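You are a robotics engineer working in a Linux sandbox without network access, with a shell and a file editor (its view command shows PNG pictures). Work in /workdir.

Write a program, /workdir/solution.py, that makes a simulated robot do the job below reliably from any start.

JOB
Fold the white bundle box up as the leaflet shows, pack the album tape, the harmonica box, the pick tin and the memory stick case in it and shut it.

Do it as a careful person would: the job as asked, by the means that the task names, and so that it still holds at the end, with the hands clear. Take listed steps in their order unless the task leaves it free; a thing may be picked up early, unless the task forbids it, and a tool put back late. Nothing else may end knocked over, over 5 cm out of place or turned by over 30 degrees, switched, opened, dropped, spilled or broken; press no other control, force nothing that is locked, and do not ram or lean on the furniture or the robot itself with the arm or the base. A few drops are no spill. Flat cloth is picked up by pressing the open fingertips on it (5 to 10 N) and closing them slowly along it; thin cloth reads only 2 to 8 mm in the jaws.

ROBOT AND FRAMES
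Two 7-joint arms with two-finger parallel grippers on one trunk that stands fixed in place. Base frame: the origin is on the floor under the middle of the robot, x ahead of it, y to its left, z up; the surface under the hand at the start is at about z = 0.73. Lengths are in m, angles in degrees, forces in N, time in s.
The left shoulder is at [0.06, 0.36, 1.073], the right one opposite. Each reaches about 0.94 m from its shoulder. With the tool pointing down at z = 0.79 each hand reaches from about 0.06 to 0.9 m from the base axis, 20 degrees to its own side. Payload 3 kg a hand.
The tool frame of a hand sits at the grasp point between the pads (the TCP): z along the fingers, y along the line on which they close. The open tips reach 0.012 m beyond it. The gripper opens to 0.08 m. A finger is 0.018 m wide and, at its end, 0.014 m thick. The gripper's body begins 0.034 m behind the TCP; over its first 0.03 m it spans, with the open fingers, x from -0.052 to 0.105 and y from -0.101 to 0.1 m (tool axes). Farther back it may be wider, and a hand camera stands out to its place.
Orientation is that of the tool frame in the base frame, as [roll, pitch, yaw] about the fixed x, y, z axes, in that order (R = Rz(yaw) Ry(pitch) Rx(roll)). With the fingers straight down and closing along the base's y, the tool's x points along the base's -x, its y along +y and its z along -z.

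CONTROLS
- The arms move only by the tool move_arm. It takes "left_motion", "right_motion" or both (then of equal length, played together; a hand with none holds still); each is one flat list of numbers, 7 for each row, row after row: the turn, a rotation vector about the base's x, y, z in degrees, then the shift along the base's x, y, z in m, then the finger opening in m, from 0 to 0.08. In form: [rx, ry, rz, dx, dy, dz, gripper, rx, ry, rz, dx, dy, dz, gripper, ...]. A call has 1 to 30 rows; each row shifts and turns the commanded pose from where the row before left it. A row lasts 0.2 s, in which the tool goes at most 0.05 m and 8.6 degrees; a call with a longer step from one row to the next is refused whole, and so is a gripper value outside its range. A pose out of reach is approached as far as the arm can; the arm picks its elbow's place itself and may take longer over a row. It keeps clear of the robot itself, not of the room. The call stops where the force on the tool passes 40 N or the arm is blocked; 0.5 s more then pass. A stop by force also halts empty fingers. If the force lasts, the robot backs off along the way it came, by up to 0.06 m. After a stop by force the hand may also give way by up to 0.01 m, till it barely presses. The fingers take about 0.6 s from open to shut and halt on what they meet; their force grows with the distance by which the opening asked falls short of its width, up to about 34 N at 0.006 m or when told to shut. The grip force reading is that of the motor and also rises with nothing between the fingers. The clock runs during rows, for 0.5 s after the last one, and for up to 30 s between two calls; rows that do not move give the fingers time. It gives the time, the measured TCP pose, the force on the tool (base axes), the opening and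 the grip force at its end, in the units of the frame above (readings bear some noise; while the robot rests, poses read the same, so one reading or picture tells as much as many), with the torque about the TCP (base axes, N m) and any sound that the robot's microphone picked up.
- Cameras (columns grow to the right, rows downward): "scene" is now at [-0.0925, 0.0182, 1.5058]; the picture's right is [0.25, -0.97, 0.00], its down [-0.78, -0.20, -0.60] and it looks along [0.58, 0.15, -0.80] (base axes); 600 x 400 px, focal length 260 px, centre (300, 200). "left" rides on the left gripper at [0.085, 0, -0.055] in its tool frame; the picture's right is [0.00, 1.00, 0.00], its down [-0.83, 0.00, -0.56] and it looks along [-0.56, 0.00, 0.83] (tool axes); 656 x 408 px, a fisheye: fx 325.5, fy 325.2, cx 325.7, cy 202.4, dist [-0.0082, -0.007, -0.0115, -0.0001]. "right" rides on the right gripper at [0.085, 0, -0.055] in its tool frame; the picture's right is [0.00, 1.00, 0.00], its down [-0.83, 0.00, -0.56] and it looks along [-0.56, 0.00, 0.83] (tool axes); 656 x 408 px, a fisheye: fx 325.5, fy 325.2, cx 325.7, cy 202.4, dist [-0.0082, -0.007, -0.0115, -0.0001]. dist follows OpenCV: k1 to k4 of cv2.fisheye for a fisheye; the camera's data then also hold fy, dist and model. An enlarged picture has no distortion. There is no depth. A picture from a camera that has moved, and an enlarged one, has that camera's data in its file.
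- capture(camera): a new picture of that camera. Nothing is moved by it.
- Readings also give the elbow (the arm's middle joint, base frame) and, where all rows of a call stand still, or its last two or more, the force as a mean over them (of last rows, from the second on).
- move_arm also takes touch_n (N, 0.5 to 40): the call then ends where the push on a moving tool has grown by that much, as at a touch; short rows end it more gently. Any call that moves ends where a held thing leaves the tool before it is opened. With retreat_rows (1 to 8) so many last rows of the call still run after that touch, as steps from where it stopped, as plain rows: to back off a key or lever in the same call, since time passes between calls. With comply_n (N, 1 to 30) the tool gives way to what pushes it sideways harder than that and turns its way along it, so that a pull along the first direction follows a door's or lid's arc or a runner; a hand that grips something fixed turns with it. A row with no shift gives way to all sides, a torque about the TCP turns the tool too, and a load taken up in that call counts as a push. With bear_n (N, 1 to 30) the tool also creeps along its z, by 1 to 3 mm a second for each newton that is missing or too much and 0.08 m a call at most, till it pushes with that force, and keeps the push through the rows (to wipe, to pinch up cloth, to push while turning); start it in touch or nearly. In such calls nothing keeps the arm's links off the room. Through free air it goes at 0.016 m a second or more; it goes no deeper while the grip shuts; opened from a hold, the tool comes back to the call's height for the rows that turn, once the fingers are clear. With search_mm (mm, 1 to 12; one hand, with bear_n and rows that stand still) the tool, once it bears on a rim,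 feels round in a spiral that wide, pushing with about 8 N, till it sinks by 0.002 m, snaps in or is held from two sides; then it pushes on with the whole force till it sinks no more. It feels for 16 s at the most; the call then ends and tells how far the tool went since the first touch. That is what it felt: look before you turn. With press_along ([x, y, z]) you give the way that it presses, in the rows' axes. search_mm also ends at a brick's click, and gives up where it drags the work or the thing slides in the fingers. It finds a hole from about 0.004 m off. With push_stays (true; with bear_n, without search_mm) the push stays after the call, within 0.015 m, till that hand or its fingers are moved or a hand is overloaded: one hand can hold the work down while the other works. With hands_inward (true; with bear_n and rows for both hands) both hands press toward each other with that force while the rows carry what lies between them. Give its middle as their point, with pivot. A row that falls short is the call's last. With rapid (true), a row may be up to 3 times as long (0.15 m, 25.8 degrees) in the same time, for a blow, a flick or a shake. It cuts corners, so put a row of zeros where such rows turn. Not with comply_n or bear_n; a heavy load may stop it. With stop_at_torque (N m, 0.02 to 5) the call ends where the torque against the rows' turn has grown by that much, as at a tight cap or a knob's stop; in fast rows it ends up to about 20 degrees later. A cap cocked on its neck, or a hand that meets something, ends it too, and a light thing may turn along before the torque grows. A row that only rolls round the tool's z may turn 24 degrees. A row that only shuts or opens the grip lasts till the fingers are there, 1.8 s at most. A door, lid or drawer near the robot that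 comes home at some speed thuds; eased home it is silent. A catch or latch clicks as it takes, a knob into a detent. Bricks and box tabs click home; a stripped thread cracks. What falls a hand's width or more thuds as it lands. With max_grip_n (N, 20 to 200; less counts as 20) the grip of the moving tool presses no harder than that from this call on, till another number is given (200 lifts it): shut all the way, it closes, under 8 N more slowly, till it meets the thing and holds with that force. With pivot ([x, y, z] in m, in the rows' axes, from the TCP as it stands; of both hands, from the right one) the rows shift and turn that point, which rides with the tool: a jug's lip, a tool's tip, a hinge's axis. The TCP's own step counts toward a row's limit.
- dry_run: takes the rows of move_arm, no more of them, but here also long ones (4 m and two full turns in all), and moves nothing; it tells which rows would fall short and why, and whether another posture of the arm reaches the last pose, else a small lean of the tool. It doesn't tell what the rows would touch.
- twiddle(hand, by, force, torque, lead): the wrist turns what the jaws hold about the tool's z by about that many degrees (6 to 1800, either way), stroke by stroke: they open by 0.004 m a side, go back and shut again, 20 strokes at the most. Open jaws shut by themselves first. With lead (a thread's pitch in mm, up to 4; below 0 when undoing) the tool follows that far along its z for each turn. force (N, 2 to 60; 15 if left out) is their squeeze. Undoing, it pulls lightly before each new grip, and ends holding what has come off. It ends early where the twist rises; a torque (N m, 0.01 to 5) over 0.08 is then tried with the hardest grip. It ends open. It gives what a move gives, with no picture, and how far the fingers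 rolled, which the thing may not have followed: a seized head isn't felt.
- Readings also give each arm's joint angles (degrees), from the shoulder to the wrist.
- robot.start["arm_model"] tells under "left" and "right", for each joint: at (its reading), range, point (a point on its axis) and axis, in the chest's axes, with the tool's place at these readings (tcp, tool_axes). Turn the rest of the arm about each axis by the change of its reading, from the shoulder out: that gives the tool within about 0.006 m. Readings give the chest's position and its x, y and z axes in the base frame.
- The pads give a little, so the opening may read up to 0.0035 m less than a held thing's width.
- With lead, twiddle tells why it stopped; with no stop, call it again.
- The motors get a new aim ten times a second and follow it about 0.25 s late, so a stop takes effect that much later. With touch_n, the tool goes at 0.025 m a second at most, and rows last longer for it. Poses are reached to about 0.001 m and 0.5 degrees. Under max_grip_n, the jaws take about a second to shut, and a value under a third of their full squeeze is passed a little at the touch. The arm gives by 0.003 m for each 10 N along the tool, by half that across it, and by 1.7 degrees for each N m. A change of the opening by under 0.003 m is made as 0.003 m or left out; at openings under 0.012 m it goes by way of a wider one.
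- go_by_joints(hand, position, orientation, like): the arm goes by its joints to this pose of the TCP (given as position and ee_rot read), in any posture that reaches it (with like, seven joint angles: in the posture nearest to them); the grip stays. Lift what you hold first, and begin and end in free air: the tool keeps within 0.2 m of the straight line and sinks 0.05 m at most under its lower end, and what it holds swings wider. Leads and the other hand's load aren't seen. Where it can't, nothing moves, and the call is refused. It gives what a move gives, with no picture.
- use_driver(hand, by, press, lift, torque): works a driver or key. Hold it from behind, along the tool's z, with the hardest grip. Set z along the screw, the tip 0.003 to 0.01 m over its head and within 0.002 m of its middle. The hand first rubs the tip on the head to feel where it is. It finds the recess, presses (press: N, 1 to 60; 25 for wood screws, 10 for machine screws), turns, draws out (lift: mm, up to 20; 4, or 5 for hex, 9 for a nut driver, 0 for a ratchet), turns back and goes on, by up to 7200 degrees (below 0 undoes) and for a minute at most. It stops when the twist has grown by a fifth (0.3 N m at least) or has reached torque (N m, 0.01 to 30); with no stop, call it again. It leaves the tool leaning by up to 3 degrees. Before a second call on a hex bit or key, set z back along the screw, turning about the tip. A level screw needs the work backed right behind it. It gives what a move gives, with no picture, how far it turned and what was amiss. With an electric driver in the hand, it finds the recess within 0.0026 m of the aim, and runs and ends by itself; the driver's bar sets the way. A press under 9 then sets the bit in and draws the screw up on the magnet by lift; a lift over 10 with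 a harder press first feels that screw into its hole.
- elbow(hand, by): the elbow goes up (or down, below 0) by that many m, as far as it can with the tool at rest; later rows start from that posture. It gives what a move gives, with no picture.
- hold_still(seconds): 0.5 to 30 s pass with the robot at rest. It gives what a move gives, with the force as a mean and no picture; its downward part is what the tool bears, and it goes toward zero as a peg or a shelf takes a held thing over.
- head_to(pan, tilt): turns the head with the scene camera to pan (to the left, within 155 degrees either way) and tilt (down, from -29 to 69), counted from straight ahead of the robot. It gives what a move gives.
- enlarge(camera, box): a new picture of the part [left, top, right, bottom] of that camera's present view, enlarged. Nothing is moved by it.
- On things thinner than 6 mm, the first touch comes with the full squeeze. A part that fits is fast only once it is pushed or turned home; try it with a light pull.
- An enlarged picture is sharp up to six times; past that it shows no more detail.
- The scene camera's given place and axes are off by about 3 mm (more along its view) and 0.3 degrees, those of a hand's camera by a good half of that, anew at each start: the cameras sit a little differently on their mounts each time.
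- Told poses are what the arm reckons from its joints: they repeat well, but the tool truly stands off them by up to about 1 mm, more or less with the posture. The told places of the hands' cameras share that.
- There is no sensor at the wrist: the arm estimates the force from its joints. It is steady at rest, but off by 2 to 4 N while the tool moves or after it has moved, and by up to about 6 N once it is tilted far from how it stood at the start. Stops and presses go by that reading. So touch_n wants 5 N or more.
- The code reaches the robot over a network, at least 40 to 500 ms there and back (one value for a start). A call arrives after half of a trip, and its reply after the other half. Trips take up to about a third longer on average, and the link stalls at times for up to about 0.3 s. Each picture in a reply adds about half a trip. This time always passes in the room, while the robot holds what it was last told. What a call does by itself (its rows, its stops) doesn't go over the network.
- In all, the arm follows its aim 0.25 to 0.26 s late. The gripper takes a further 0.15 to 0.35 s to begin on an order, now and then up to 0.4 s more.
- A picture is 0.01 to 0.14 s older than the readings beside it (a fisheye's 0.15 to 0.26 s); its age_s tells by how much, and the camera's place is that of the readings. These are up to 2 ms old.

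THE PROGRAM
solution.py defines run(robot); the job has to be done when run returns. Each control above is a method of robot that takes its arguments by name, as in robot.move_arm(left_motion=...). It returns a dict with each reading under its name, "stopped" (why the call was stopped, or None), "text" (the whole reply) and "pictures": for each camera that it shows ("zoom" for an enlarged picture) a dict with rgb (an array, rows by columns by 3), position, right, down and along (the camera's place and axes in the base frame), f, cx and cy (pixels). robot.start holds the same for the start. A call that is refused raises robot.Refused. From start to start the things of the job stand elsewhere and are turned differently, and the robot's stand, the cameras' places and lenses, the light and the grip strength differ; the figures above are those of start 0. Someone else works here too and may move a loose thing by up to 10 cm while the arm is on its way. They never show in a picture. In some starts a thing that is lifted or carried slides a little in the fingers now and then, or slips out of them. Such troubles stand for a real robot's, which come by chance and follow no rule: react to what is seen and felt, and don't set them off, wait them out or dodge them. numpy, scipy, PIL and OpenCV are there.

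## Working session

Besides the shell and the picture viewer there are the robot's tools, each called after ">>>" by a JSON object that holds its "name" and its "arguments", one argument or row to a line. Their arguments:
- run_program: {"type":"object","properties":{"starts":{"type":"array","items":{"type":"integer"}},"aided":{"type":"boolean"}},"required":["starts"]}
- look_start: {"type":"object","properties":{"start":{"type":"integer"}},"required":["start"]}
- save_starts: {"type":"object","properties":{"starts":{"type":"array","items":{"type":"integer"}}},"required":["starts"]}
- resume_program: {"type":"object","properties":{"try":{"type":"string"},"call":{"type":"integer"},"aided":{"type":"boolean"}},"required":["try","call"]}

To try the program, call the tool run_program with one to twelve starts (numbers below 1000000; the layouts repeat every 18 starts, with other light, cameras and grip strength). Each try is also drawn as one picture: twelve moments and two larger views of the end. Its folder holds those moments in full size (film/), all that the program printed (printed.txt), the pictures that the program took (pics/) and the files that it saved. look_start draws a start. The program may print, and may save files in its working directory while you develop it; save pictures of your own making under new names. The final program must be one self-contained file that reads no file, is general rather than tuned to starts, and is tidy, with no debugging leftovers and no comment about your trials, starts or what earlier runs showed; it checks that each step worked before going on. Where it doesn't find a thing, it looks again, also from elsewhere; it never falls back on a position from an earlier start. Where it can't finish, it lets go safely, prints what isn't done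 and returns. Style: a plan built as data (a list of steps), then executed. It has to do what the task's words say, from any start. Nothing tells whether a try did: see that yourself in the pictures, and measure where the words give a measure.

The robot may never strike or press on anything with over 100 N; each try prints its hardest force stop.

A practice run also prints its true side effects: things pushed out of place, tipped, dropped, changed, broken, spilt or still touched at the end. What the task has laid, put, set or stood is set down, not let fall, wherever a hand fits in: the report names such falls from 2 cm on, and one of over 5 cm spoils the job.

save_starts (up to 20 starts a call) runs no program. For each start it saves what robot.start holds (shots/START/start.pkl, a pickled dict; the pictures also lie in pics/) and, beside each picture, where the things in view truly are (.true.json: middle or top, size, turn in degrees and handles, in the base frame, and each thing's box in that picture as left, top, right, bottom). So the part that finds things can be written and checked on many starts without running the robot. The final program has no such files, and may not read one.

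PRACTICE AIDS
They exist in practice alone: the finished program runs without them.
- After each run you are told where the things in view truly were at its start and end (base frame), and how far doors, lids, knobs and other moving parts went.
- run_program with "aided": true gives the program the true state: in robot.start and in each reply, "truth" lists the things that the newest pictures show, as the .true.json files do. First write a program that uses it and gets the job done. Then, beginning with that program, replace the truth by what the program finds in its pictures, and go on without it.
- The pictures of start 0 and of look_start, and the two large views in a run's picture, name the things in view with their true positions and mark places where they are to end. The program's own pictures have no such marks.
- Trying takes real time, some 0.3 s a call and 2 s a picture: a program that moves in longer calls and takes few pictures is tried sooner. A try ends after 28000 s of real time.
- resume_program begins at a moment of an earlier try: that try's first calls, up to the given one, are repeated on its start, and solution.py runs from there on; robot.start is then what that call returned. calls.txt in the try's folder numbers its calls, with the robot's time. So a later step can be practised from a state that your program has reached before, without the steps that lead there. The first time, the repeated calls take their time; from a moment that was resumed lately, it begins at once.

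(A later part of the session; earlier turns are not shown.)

View /tmp/a.png

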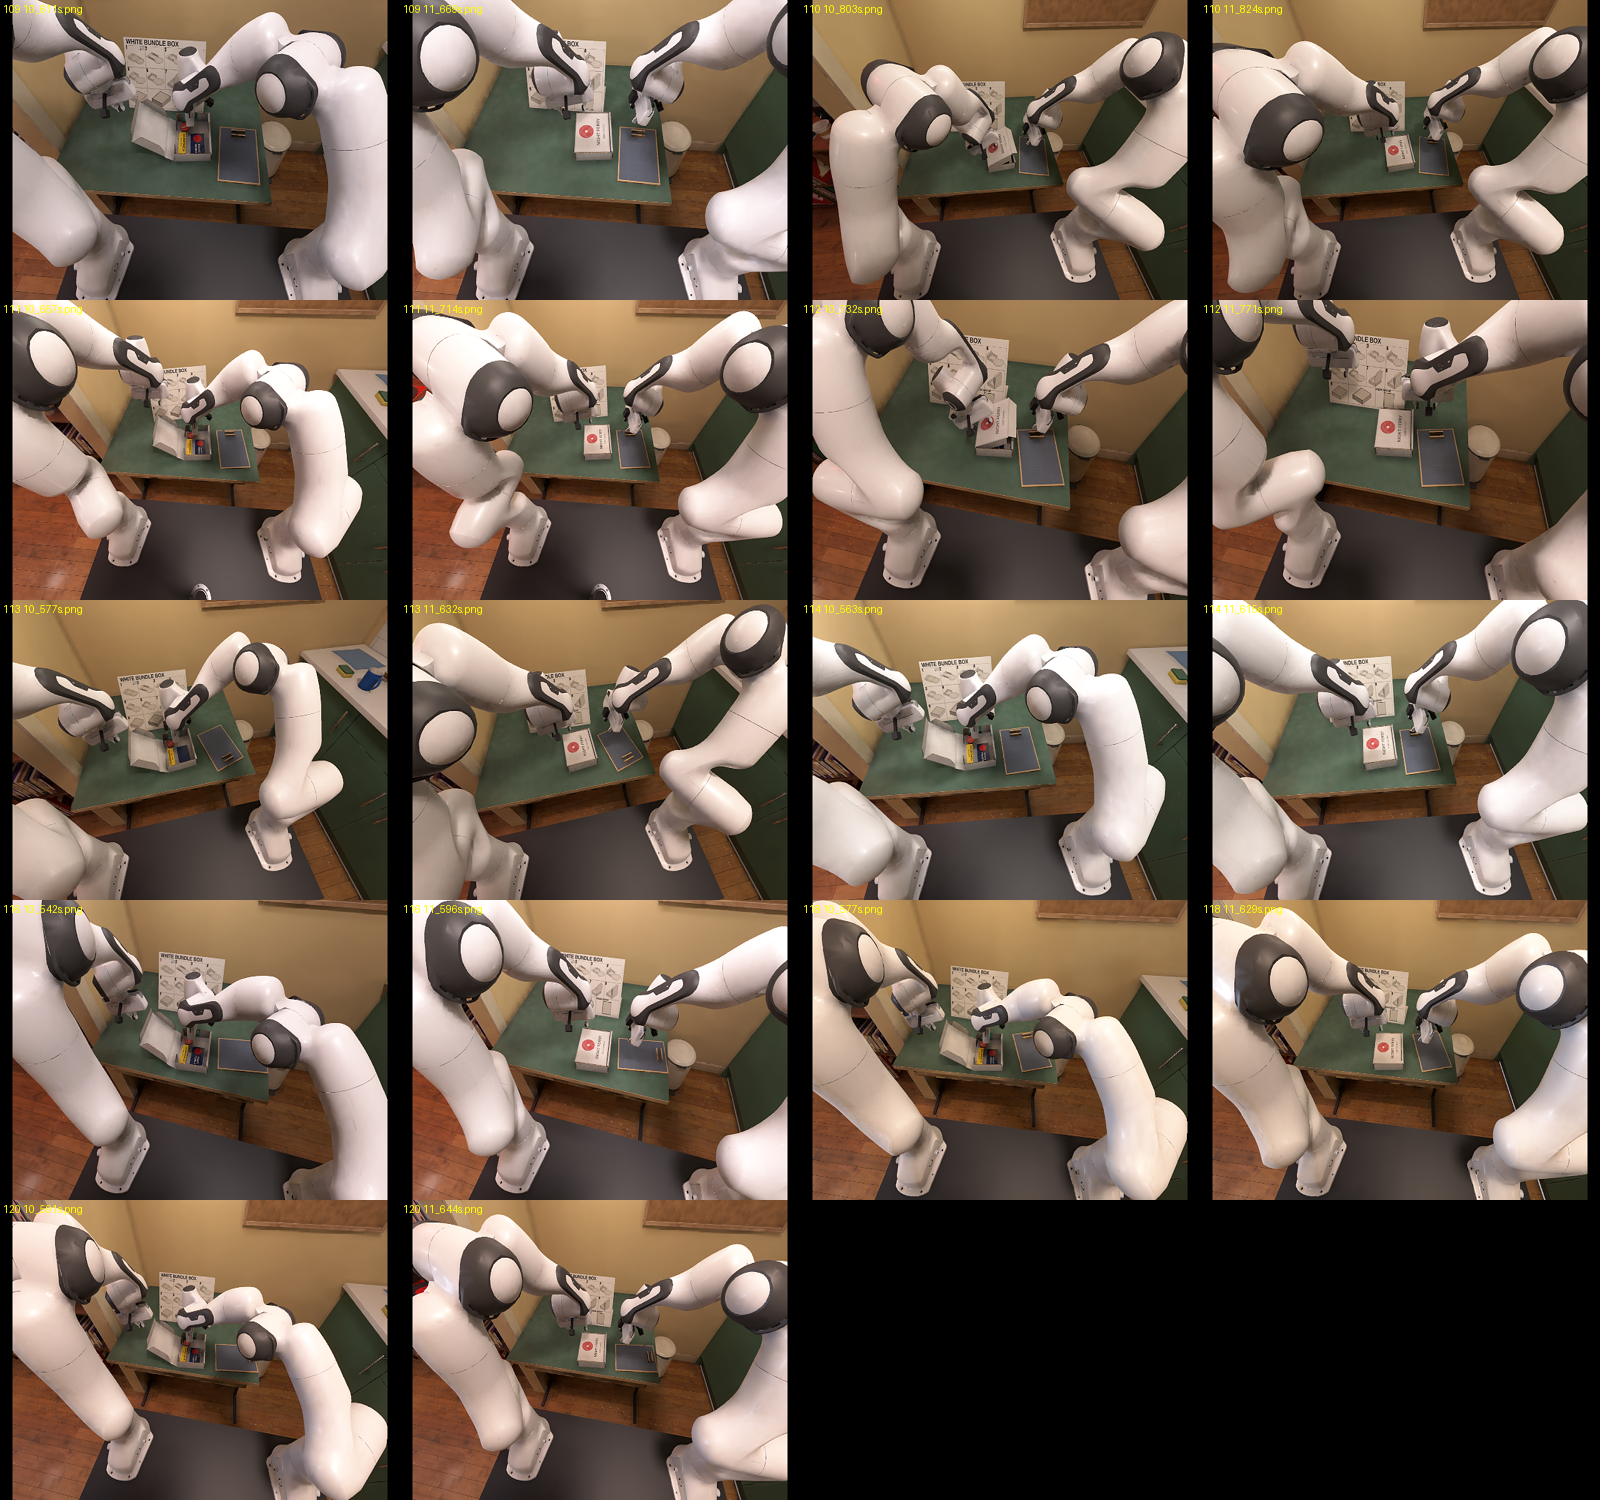

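View /workdir/runs/119_start115/film.png

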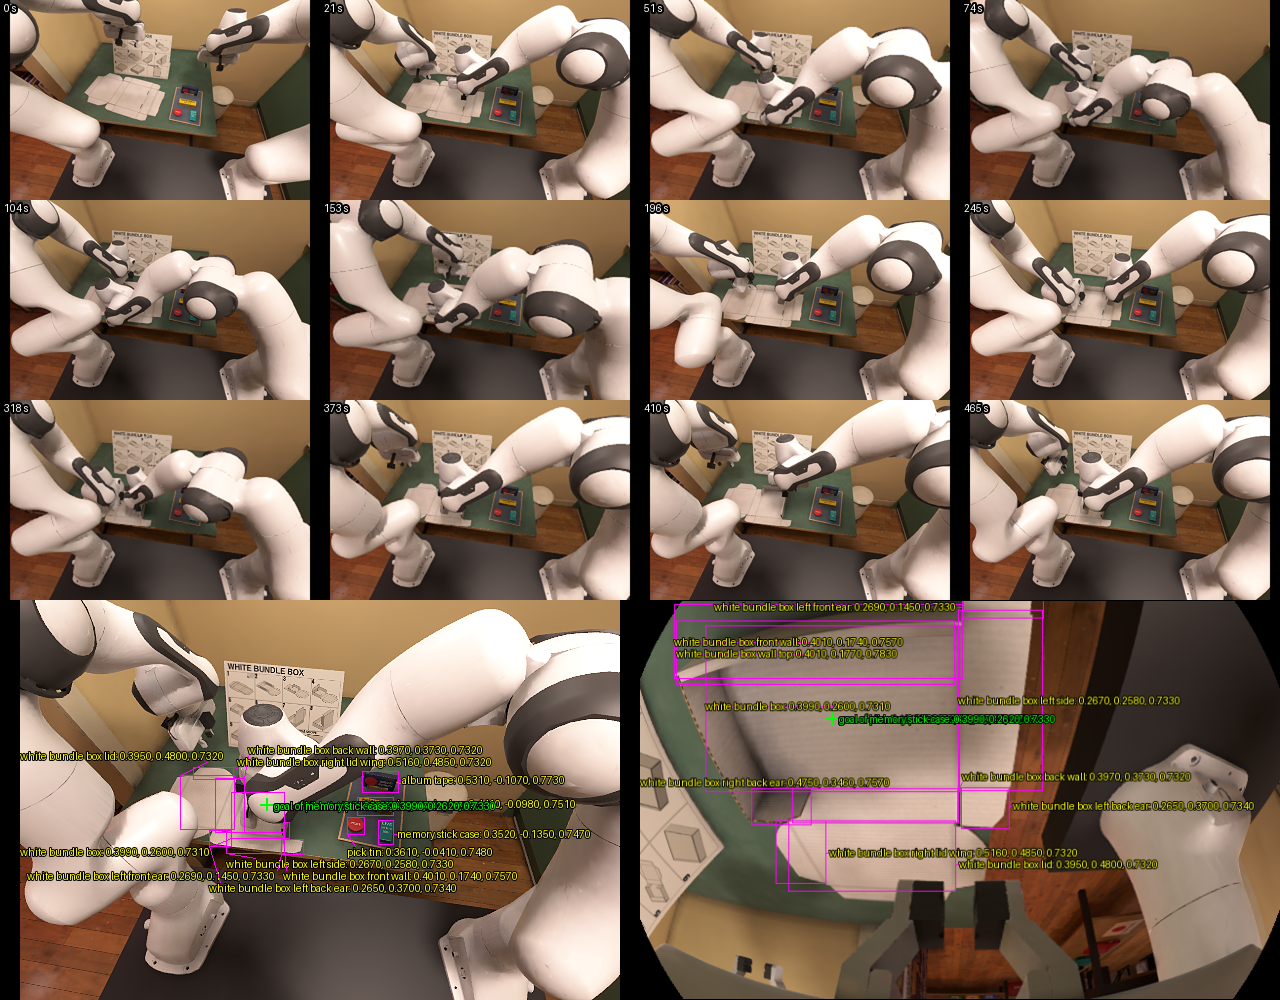

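>>> {"name": "run_program", "arguments": {
  "starts": [115,110,112],
  "aided": true
}}

```text
start 115: the program ran to its end; ended at 337 s after 185 calls; force stops 0; side effects: bundle back is still touched; bundle right back ear is still touched; bundle left back ear is still touched; picture: runs/120_start115/film.png
truly, at the start (base frame, m): white bundle box middle [0.458, 0.266, 0.731], turned -11.0 degrees; album tape middle [0.531, -0.107, 0.773], turned -95.0 degrees; white bundle box inside top [0.458, 0.268, 0.733], turned -11.0 degrees; harmonica box middle [0.441, -0.098, 0.751], turned -95.0 degrees; pick tin middle [0.361, -0.041, 0.748], turned -95.0 degrees; memory stick case middle [0.352, -0.135, 0.747], turned -95.0 degrees; bundle goods board middle [0.436, -0.098, 0.742], turned -95.0 degrees; box leaflet middle [0.748, 0.263, 0.863], turned -91.0 degrees; white bundle box right side middle [0.587, 0.242, 0.731], turned to 0.0 degrees (shut 90.0, open 0.0); white bundle box right back ear middle [0.608, 0.351, 0.731], turned to 0.0 degrees (shut 90.0, open 0.0); white bundle box back wall middle [0.479, 0.377, 0.731], turned to -0.0 degrees (shut 90.0, open 0.0); white bundle box right front ear middle [0.566, 0.131, 0.731], turned to -0.0 degrees (shut 90.0, open 0.0); white bundle box front wall middle [0.437, 0.156, 0.731], turned to -0.0 degrees (shut 90.0, open 0.0); white bundle box wall top middle [0.431, 0.128, 0.731], turned to -0.0 degrees (shut 90.0, open 0.0); white bundle box right lid wing middle [0.619, 0.462, 0.731], turned to 0.0 degrees (shut 90.0, open 0.0); white bundle box lid middle [0.499, 0.482, 0.731], turned to 0.0 degrees (shut 90.0, open 0.0)
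truly, at the end (base frame, m): white bundle box middle [0.405, 0.261, 0.731], turned 1.0 degrees; album tape middle [0.531, -0.107, 0.773], turned -95.0 degrees; white bundle box inside top [0.405, 0.262, 0.733], turned 1.0 degrees; harmonica box middle [0.441, -0.098, 0.751], turned -95.0 degrees; pick tin middle [0.361, -0.041, 0.748], turned -95.0 degrees; memory stick case middle [0.352, -0.135, 0.747], turned -95.0 degrees; white bundle box back wall middle [0.404, 0.373, 0.731], turned to 0.1 degrees (shut 90.0, open 0.0); white bundle box left back ear middle [0.326, 0.344, 0.757], turned to 88.4 degrees (shut 90.0, open 0.0); white bundle box right back ear middle [0.482, 0.346, 0.757], turned to 87.1 degrees (shut 90.0, open 0.0); white bundle box wall top middle [0.407, 0.119, 0.732], turned to 0.1 degrees (shut 90.0, open 0.0); white bundle box front wall middle [0.406, 0.148, 0.732], turned to 0.1 degrees (shut 90.0, open 0.0); white bundle box inner wall middle [0.407, 0.091, 0.732], turned to -0.0 degrees (shut 90.0, open 0.0); white bundle box left side middle [0.298, 0.259, 0.757], turned to 89.7 degrees (shut 90.0, open 0.0); white bundle box right side middle [0.511, 0.262, 0.757], turned to 90.3 degrees (shut 90.0, open 0.0); white bundle box lid middle [0.403, 0.48, 0.731], turned to -0.1 degrees (shut 90.0, open 0.0); white bundle box left front ear middle [0.299, 0.147, 0.757], turned to -0.4 degrees (shut 90.0, open 0.0)
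truly, parts that move: white bundle box right side turns from 90 (shut) to 0 (open) degrees: 0 at the start, 0 to 138.4 on the way, 90.3 at the end; white bundle box right back ear turns from 90 (shut) to 0 (open) degrees: 0 at the start, -5.9 to 163.5 on the way, 87.1 at the end; white bundle box back wall turns from 90 (shut) to 0 (open) degrees: -0 at the start, -0.1 to 0.6 on the way, 0.1 at the end; white bundle box right front ear turns from 90 (shut) to 0 (open) degrees: -0 at the start, -5.7 to -0 on the way, -0.7 at the end; white bundle box front wall turns from 90 (shut) to 0 (open) degrees: -0 at the start, -0 to 0.2 on the way, 0.1 at the end; white bundle box wall top turns from 90 (shut) to 0 (open) degrees: -0 at the start, -0 to 0.1 on the way, 0.1 at the end; white bundle box right lid wing turns from 90 (shut) to 0 (open) degrees: 0 at the start, 0 to 0.1 on the way, 0.1 at the end; white bundle box lid turns from 90 (shut) to 0 (open) degrees: 0 at the start, -0.1 to 0.1 on the way, -0.1 at the end
 ! start the near side's crease: the card has sprung back
 ! start the near side's crease: the card has sprung back
 ! start the near side's crease: the card has sprung back
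5 TROUBLE at call 104
 ! raise the sides: could not start the near side's crease
END ns=90 fs=90 nfe=-0 ffe=-1 nbe=88 fbe=87 front=0 top=0 inner=-0 back=0 lid=-0 nw=1 fw=0 flap=0

start 110: the program ran to its end; ended at 228 s after 118 calls; force stops 1, the hardest at 40 N; side effects: bundle back is still touched; bundle right back ear is still touched; bundle left back ear is still touched; picture: runs/120_start110/film.png
truly, at the start (base frame, m): white bundle box middle [0.523, 0.122, 0.731], turned -2.0 degrees; album tape middle [0.591, -0.292, 0.773], turned -99.0 degrees; white bundle box inside top [0.523, 0.124, 0.733], turned -2.0 degrees; harmonica box middle [0.502, -0.277, 0.751], turned -99.0 degrees; pick tin middle [0.426, -0.214, 0.748], turned -99.0 degrees; memory stick case middle [0.411, -0.308, 0.747], turned -99.0 degrees; white bundle box front wall middle [0.519, 0.01, 0.731], turned to -0.0 degrees (shut 90.0, open 0.0); white bundle box wall top middle [0.518, -0.019, 0.731], turned to -0.0 degrees (shut 90.0, open 0.0); white bundle box left front ear middle [0.387, 0.014, 0.731], turned to -0.0 degrees (shut 90.0, open 0.0); white bundle box inner wall middle [0.517, -0.048, 0.731], turned to -0.0 degrees (shut 90.0, open 0.0); white bundle box left side middle [0.391, 0.127, 0.731], turned to 0.0 degrees (shut 90.0, open 0.0); bundle goods board middle [0.497, -0.276, 0.742], turned -99.0 degrees; white bundle box right front ear middle [0.651, 0.004, 0.731], turned to -0.0 degrees (shut 90.0, open 0.0); white bundle box back wall middle [0.528, 0.234, 0.731], turned to -0.0 degrees (shut 90.0, open 0.0); white bundle box right side middle [0.655, 0.117, 0.731], turned to 0.0 degrees (shut 90.0, open 0.0); white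 bundle box left back ear middle [0.396, 0.238, 0.731], turned to 0.0 degrees (shut 90.0, open 0.0)
truly, at the end (base frame, m): white bundle box middle [0.464, 0.082, 0.731], turned 1.0 degrees; album tape middle [0.591, -0.292, 0.773], turned -99.0 degrees; white bundle box inside top [0.464, 0.083, 0.733], turned 1.0 degrees; harmonica box middle [0.502, -0.277, 0.751], turned -99.0 degrees; pick tin middle [0.426, -0.214, 0.748], turned -99.0 degrees; memory stick case middle [0.411, -0.308, 0.747], turned -99.0 degrees; white bundle box back wall middle [0.463, 0.194, 0.731], turned to 0.1 degrees (shut 90.0, open 0.0); white bundle box left back ear middle [0.385, 0.166, 0.757], turned to 85.9 degrees (shut 90.0, open 0.0); white bundle box right back ear middle [0.541, 0.167, 0.757], turned to 87.3 degrees (shut 90.0, open 0.0); white bundle box wall top middle [0.466, -0.059, 0.732], turned to 0.2 degrees (shut 90.0, open 0.0); white bundle box front wall middle [0.466, -0.031, 0.732], turned to 0.0 degrees (shut 90.0, open 0.0); white bundle box inner wall middle [0.466, -0.088, 0.732], turned to -0.0 degrees (shut 90.0, open 0.0); white bundle box left side middle [0.358, 0.08, 0.757], turned to 89.6 degrees (shut 90.0, open 0.0); white bundle box lid middle [0.462, 0.301, 0.731], turned to -0.1 degrees (shut 90.0, open 0.0); white bundle box right side middle [0.571, 0.083, 0.757], turned to 89.7 degrees (shut 90.0, open 0.0); white bundle box left front ear middle [0.359, -0.032, 0.757], turned to -0.4 degrees (shut 90.0, open 0.0)
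truly, parts that move: white bundle box front wall turns from 90 (shut) to 0 (open) degrees: -0 at the start, -0 to 0.1 on the way, 0 at the end; white bundle box wall top turns from 90 (shut) to 0 (open) degrees: -0 at the start, -0 to 0.2 on the way, 0.2 at the end; white bundle box left front ear turns from 90 (shut) to 0 (open) degrees: -0 at the start, -12.7 to -0 on the way, -0.4 at the end; white bundle box inner wall turns from 90 (shut) to 0 (open) degrees: -0 at the start, -0 to -0 on the way, -0 at the end; white bundle box left side turns from 90 (shut) to 0 (open) degrees: 0 at the start, 0 to 142.1 on the way, 89.6 at the end; white bundle box right front ear turns from 90 (shut) to 0 (open) degrees: -0 at the start, -5 to -0 on the way, -0.8 at the end; white bundle box back wall turns from 90 (shut) to 0 (open) degrees: -0 at the start, -0 to 0.7 on the way, 0.1 at the end; white bundle box right side turns from 90 (shut) to 0 (open) degrees: 0 at the start, 0 to 138 on the way, 89.7 at the end
END ns=90 fs=90 nfe=-0 ffe=-1 nbe=86 fbe=87 front=0 top=0 inner=-0 back=0 lid=-0 nw=1 fw=0

start 112: the program ran to its end; ended at 414 s after 249 calls; force stops 0; side effects: bundle back is still touched; bundle right back ear is still touched; bundle left back ear is still touched; picture: runs/120_start112/film.png
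truly, at the start (base frame, m): white bundle box middle [0.462, 0.224, 0.731], turned 17.0 degrees; album tape middle [0.536, -0.065, 0.773], turned -78.0 degrees; white bundle box inside top [0.461, 0.226, 0.733], turned 17.0 degrees; harmonica box middle [0.448, -0.083, 0.751], turned -78.0 degrees; pick tin middle [0.354, -0.051, 0.748], turned -78.0 degrees; memory stick case middle [0.373, -0.144, 0.747], turned -78.0 degrees; box leaflet middle [0.741, 0.329, 0.863], turned -90.0 degrees; white bundle box right side middle [0.588, 0.264, 0.731], turned to 0.0 degrees (shut 90.0, open 0.0); white bundle box right back ear middle [0.554, 0.37, 0.731], turned to 0.0 degrees (shut 90.0, open 0.0); white bundle box back wall middle [0.428, 0.331, 0.731], turned to -0.0 degrees (shut 90.0, open 0.0); white bundle box right front ear middle [0.621, 0.156, 0.731], turned to -0.0 degrees (shut 90.0, open 0.0); white bundle box right lid wing middle [0.511, 0.473, 0.731], turned to 0.0 degrees (shut 90.0, open 0.0); white bundle box front wall middle [0.495, 0.117, 0.731], turned to -0.0 degrees (shut 90.0, open 0.0); white bundle box lid middle [0.396, 0.433, 0.731], turned to 0.0 degrees (shut 90.0, open 0.0); white bundle box wall top middle [0.504, 0.089, 0.731], turned to -0.0 degrees (shut 90.0, open 0.0); bundle goods board middle [0.443, -0.084, 0.742], turned -78.0 degrees
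truly, at the end (base frame, m): white bundle box middle [0.417, 0.277, 0.731], turned 5.0 degrees; album tape middle [0.536, -0.065, 0.773], turned -78.0 degrees; white bundle box inside top [0.416, 0.279, 0.733], turned 5.0 degrees; harmonica box middle [0.448, -0.083, 0.751], turned -78.0 degrees; pick tin middle [0.354, -0.051, 0.748], turned -78.0 degrees; memory stick case middle [0.373, -0.144, 0.747], turned -78.0 degrees; white bundle box back wall middle [0.406, 0.389, 0.731], turned to 0.1 degrees (shut 90.0, open 0.0); white bundle box left back ear middle [0.331, 0.354, 0.758], turned to 88.3 degrees (shut 90.0, open 0.0); white bundle box right back ear middle [0.486, 0.368, 0.757], turned to 87.9 degrees (shut 90.0, open 0.0); white bundle box wall top middle [0.43, 0.137, 0.732], turned to 0.2 degrees (shut 90.0, open 0.0); white bundle box front wall middle [0.427, 0.165, 0.732], turned to 0.0 degrees (shut 90.0, open 0.0); white bundle box inner wall middle [0.432, 0.108, 0.732], turned to -0.0 degrees (shut 90.0, open 0.0); white bundle box left side middle [0.31, 0.267, 0.757], turned to 88.7 degrees (shut 90.0, open 0.0); white bundle box lid middle [0.396, 0.495, 0.731], turned to -0.1 degrees (shut 90.0, open 0.0); white bundle box right side middle [0.522, 0.287, 0.757], turned to 90.4 degrees (shut 90.0, open 0.0); white bundle box left front ear middle [0.318, 0.155, 0.757], turned to -4.5 degrees (shut 90.0, open 0.0)
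truly, parts that move: white bundle box right side turns from 90 (shut) to 0 (open) degrees: 0 at the start, 0 to 139.5 on the way, 90.4 at the end; white bundle box right back ear turns from 90 (shut) to 0 (open) degrees: 0 at the start, -7.4 to 162.3 on the way, 87.9 at the end; white bundle box back wall turns from 90 (shut) to 0 (open) degrees: -0 at the start, -0 to 0.6 on the way, 0.1 at the end; white bundle box right front ear turns from 90 (shut) to 0 (open) degrees: -0 at the start, -7.2 to -0 on the way, -0.6 at the end; white bundle box right lid wing turns from 90 (shut) to 0 (open) degrees: 0 at the start, 0 to 0.6 on the way, 0.6 at the end; white bundle box front wall turns from 90 (shut) to 0 (open) degrees: -0 at the start, -0 to 0.2 on the way, 0 at the end; white bundle box lid turns from 90 (shut) to 0 (open) degrees: 0 at the start, -0.1 to 0 on the way, -0.1 at the end; white bundle box wall top turns from 90 (shut) to 0 (open) degrees: -0 at the start, -0 to 0.3 on the way, 0.2 at the end
 ! start the near side's crease: the card has sprung back
 ! start the near side's crease: the card has sprung back
 ! start the near side's crease: the card has sprung back
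5 TROUBLE at call 104
 ! raise the sides: could not start the near side's crease
 ! start the near side's crease: the card has sprung back
 ! start the near side's crease: the card has sprung back
 ! start the near side's crease: the card has sprung back
5 TROUBLE at call 168
 ! raise the sides: could not start the near side's crease
END ns=89 fs=90 nfe=-4 ffe=-1 nbe=88 fbe=88 front=0 top=0 inner=-0 back=0 lid=-0 nw=1 fw=1 flap=0
```

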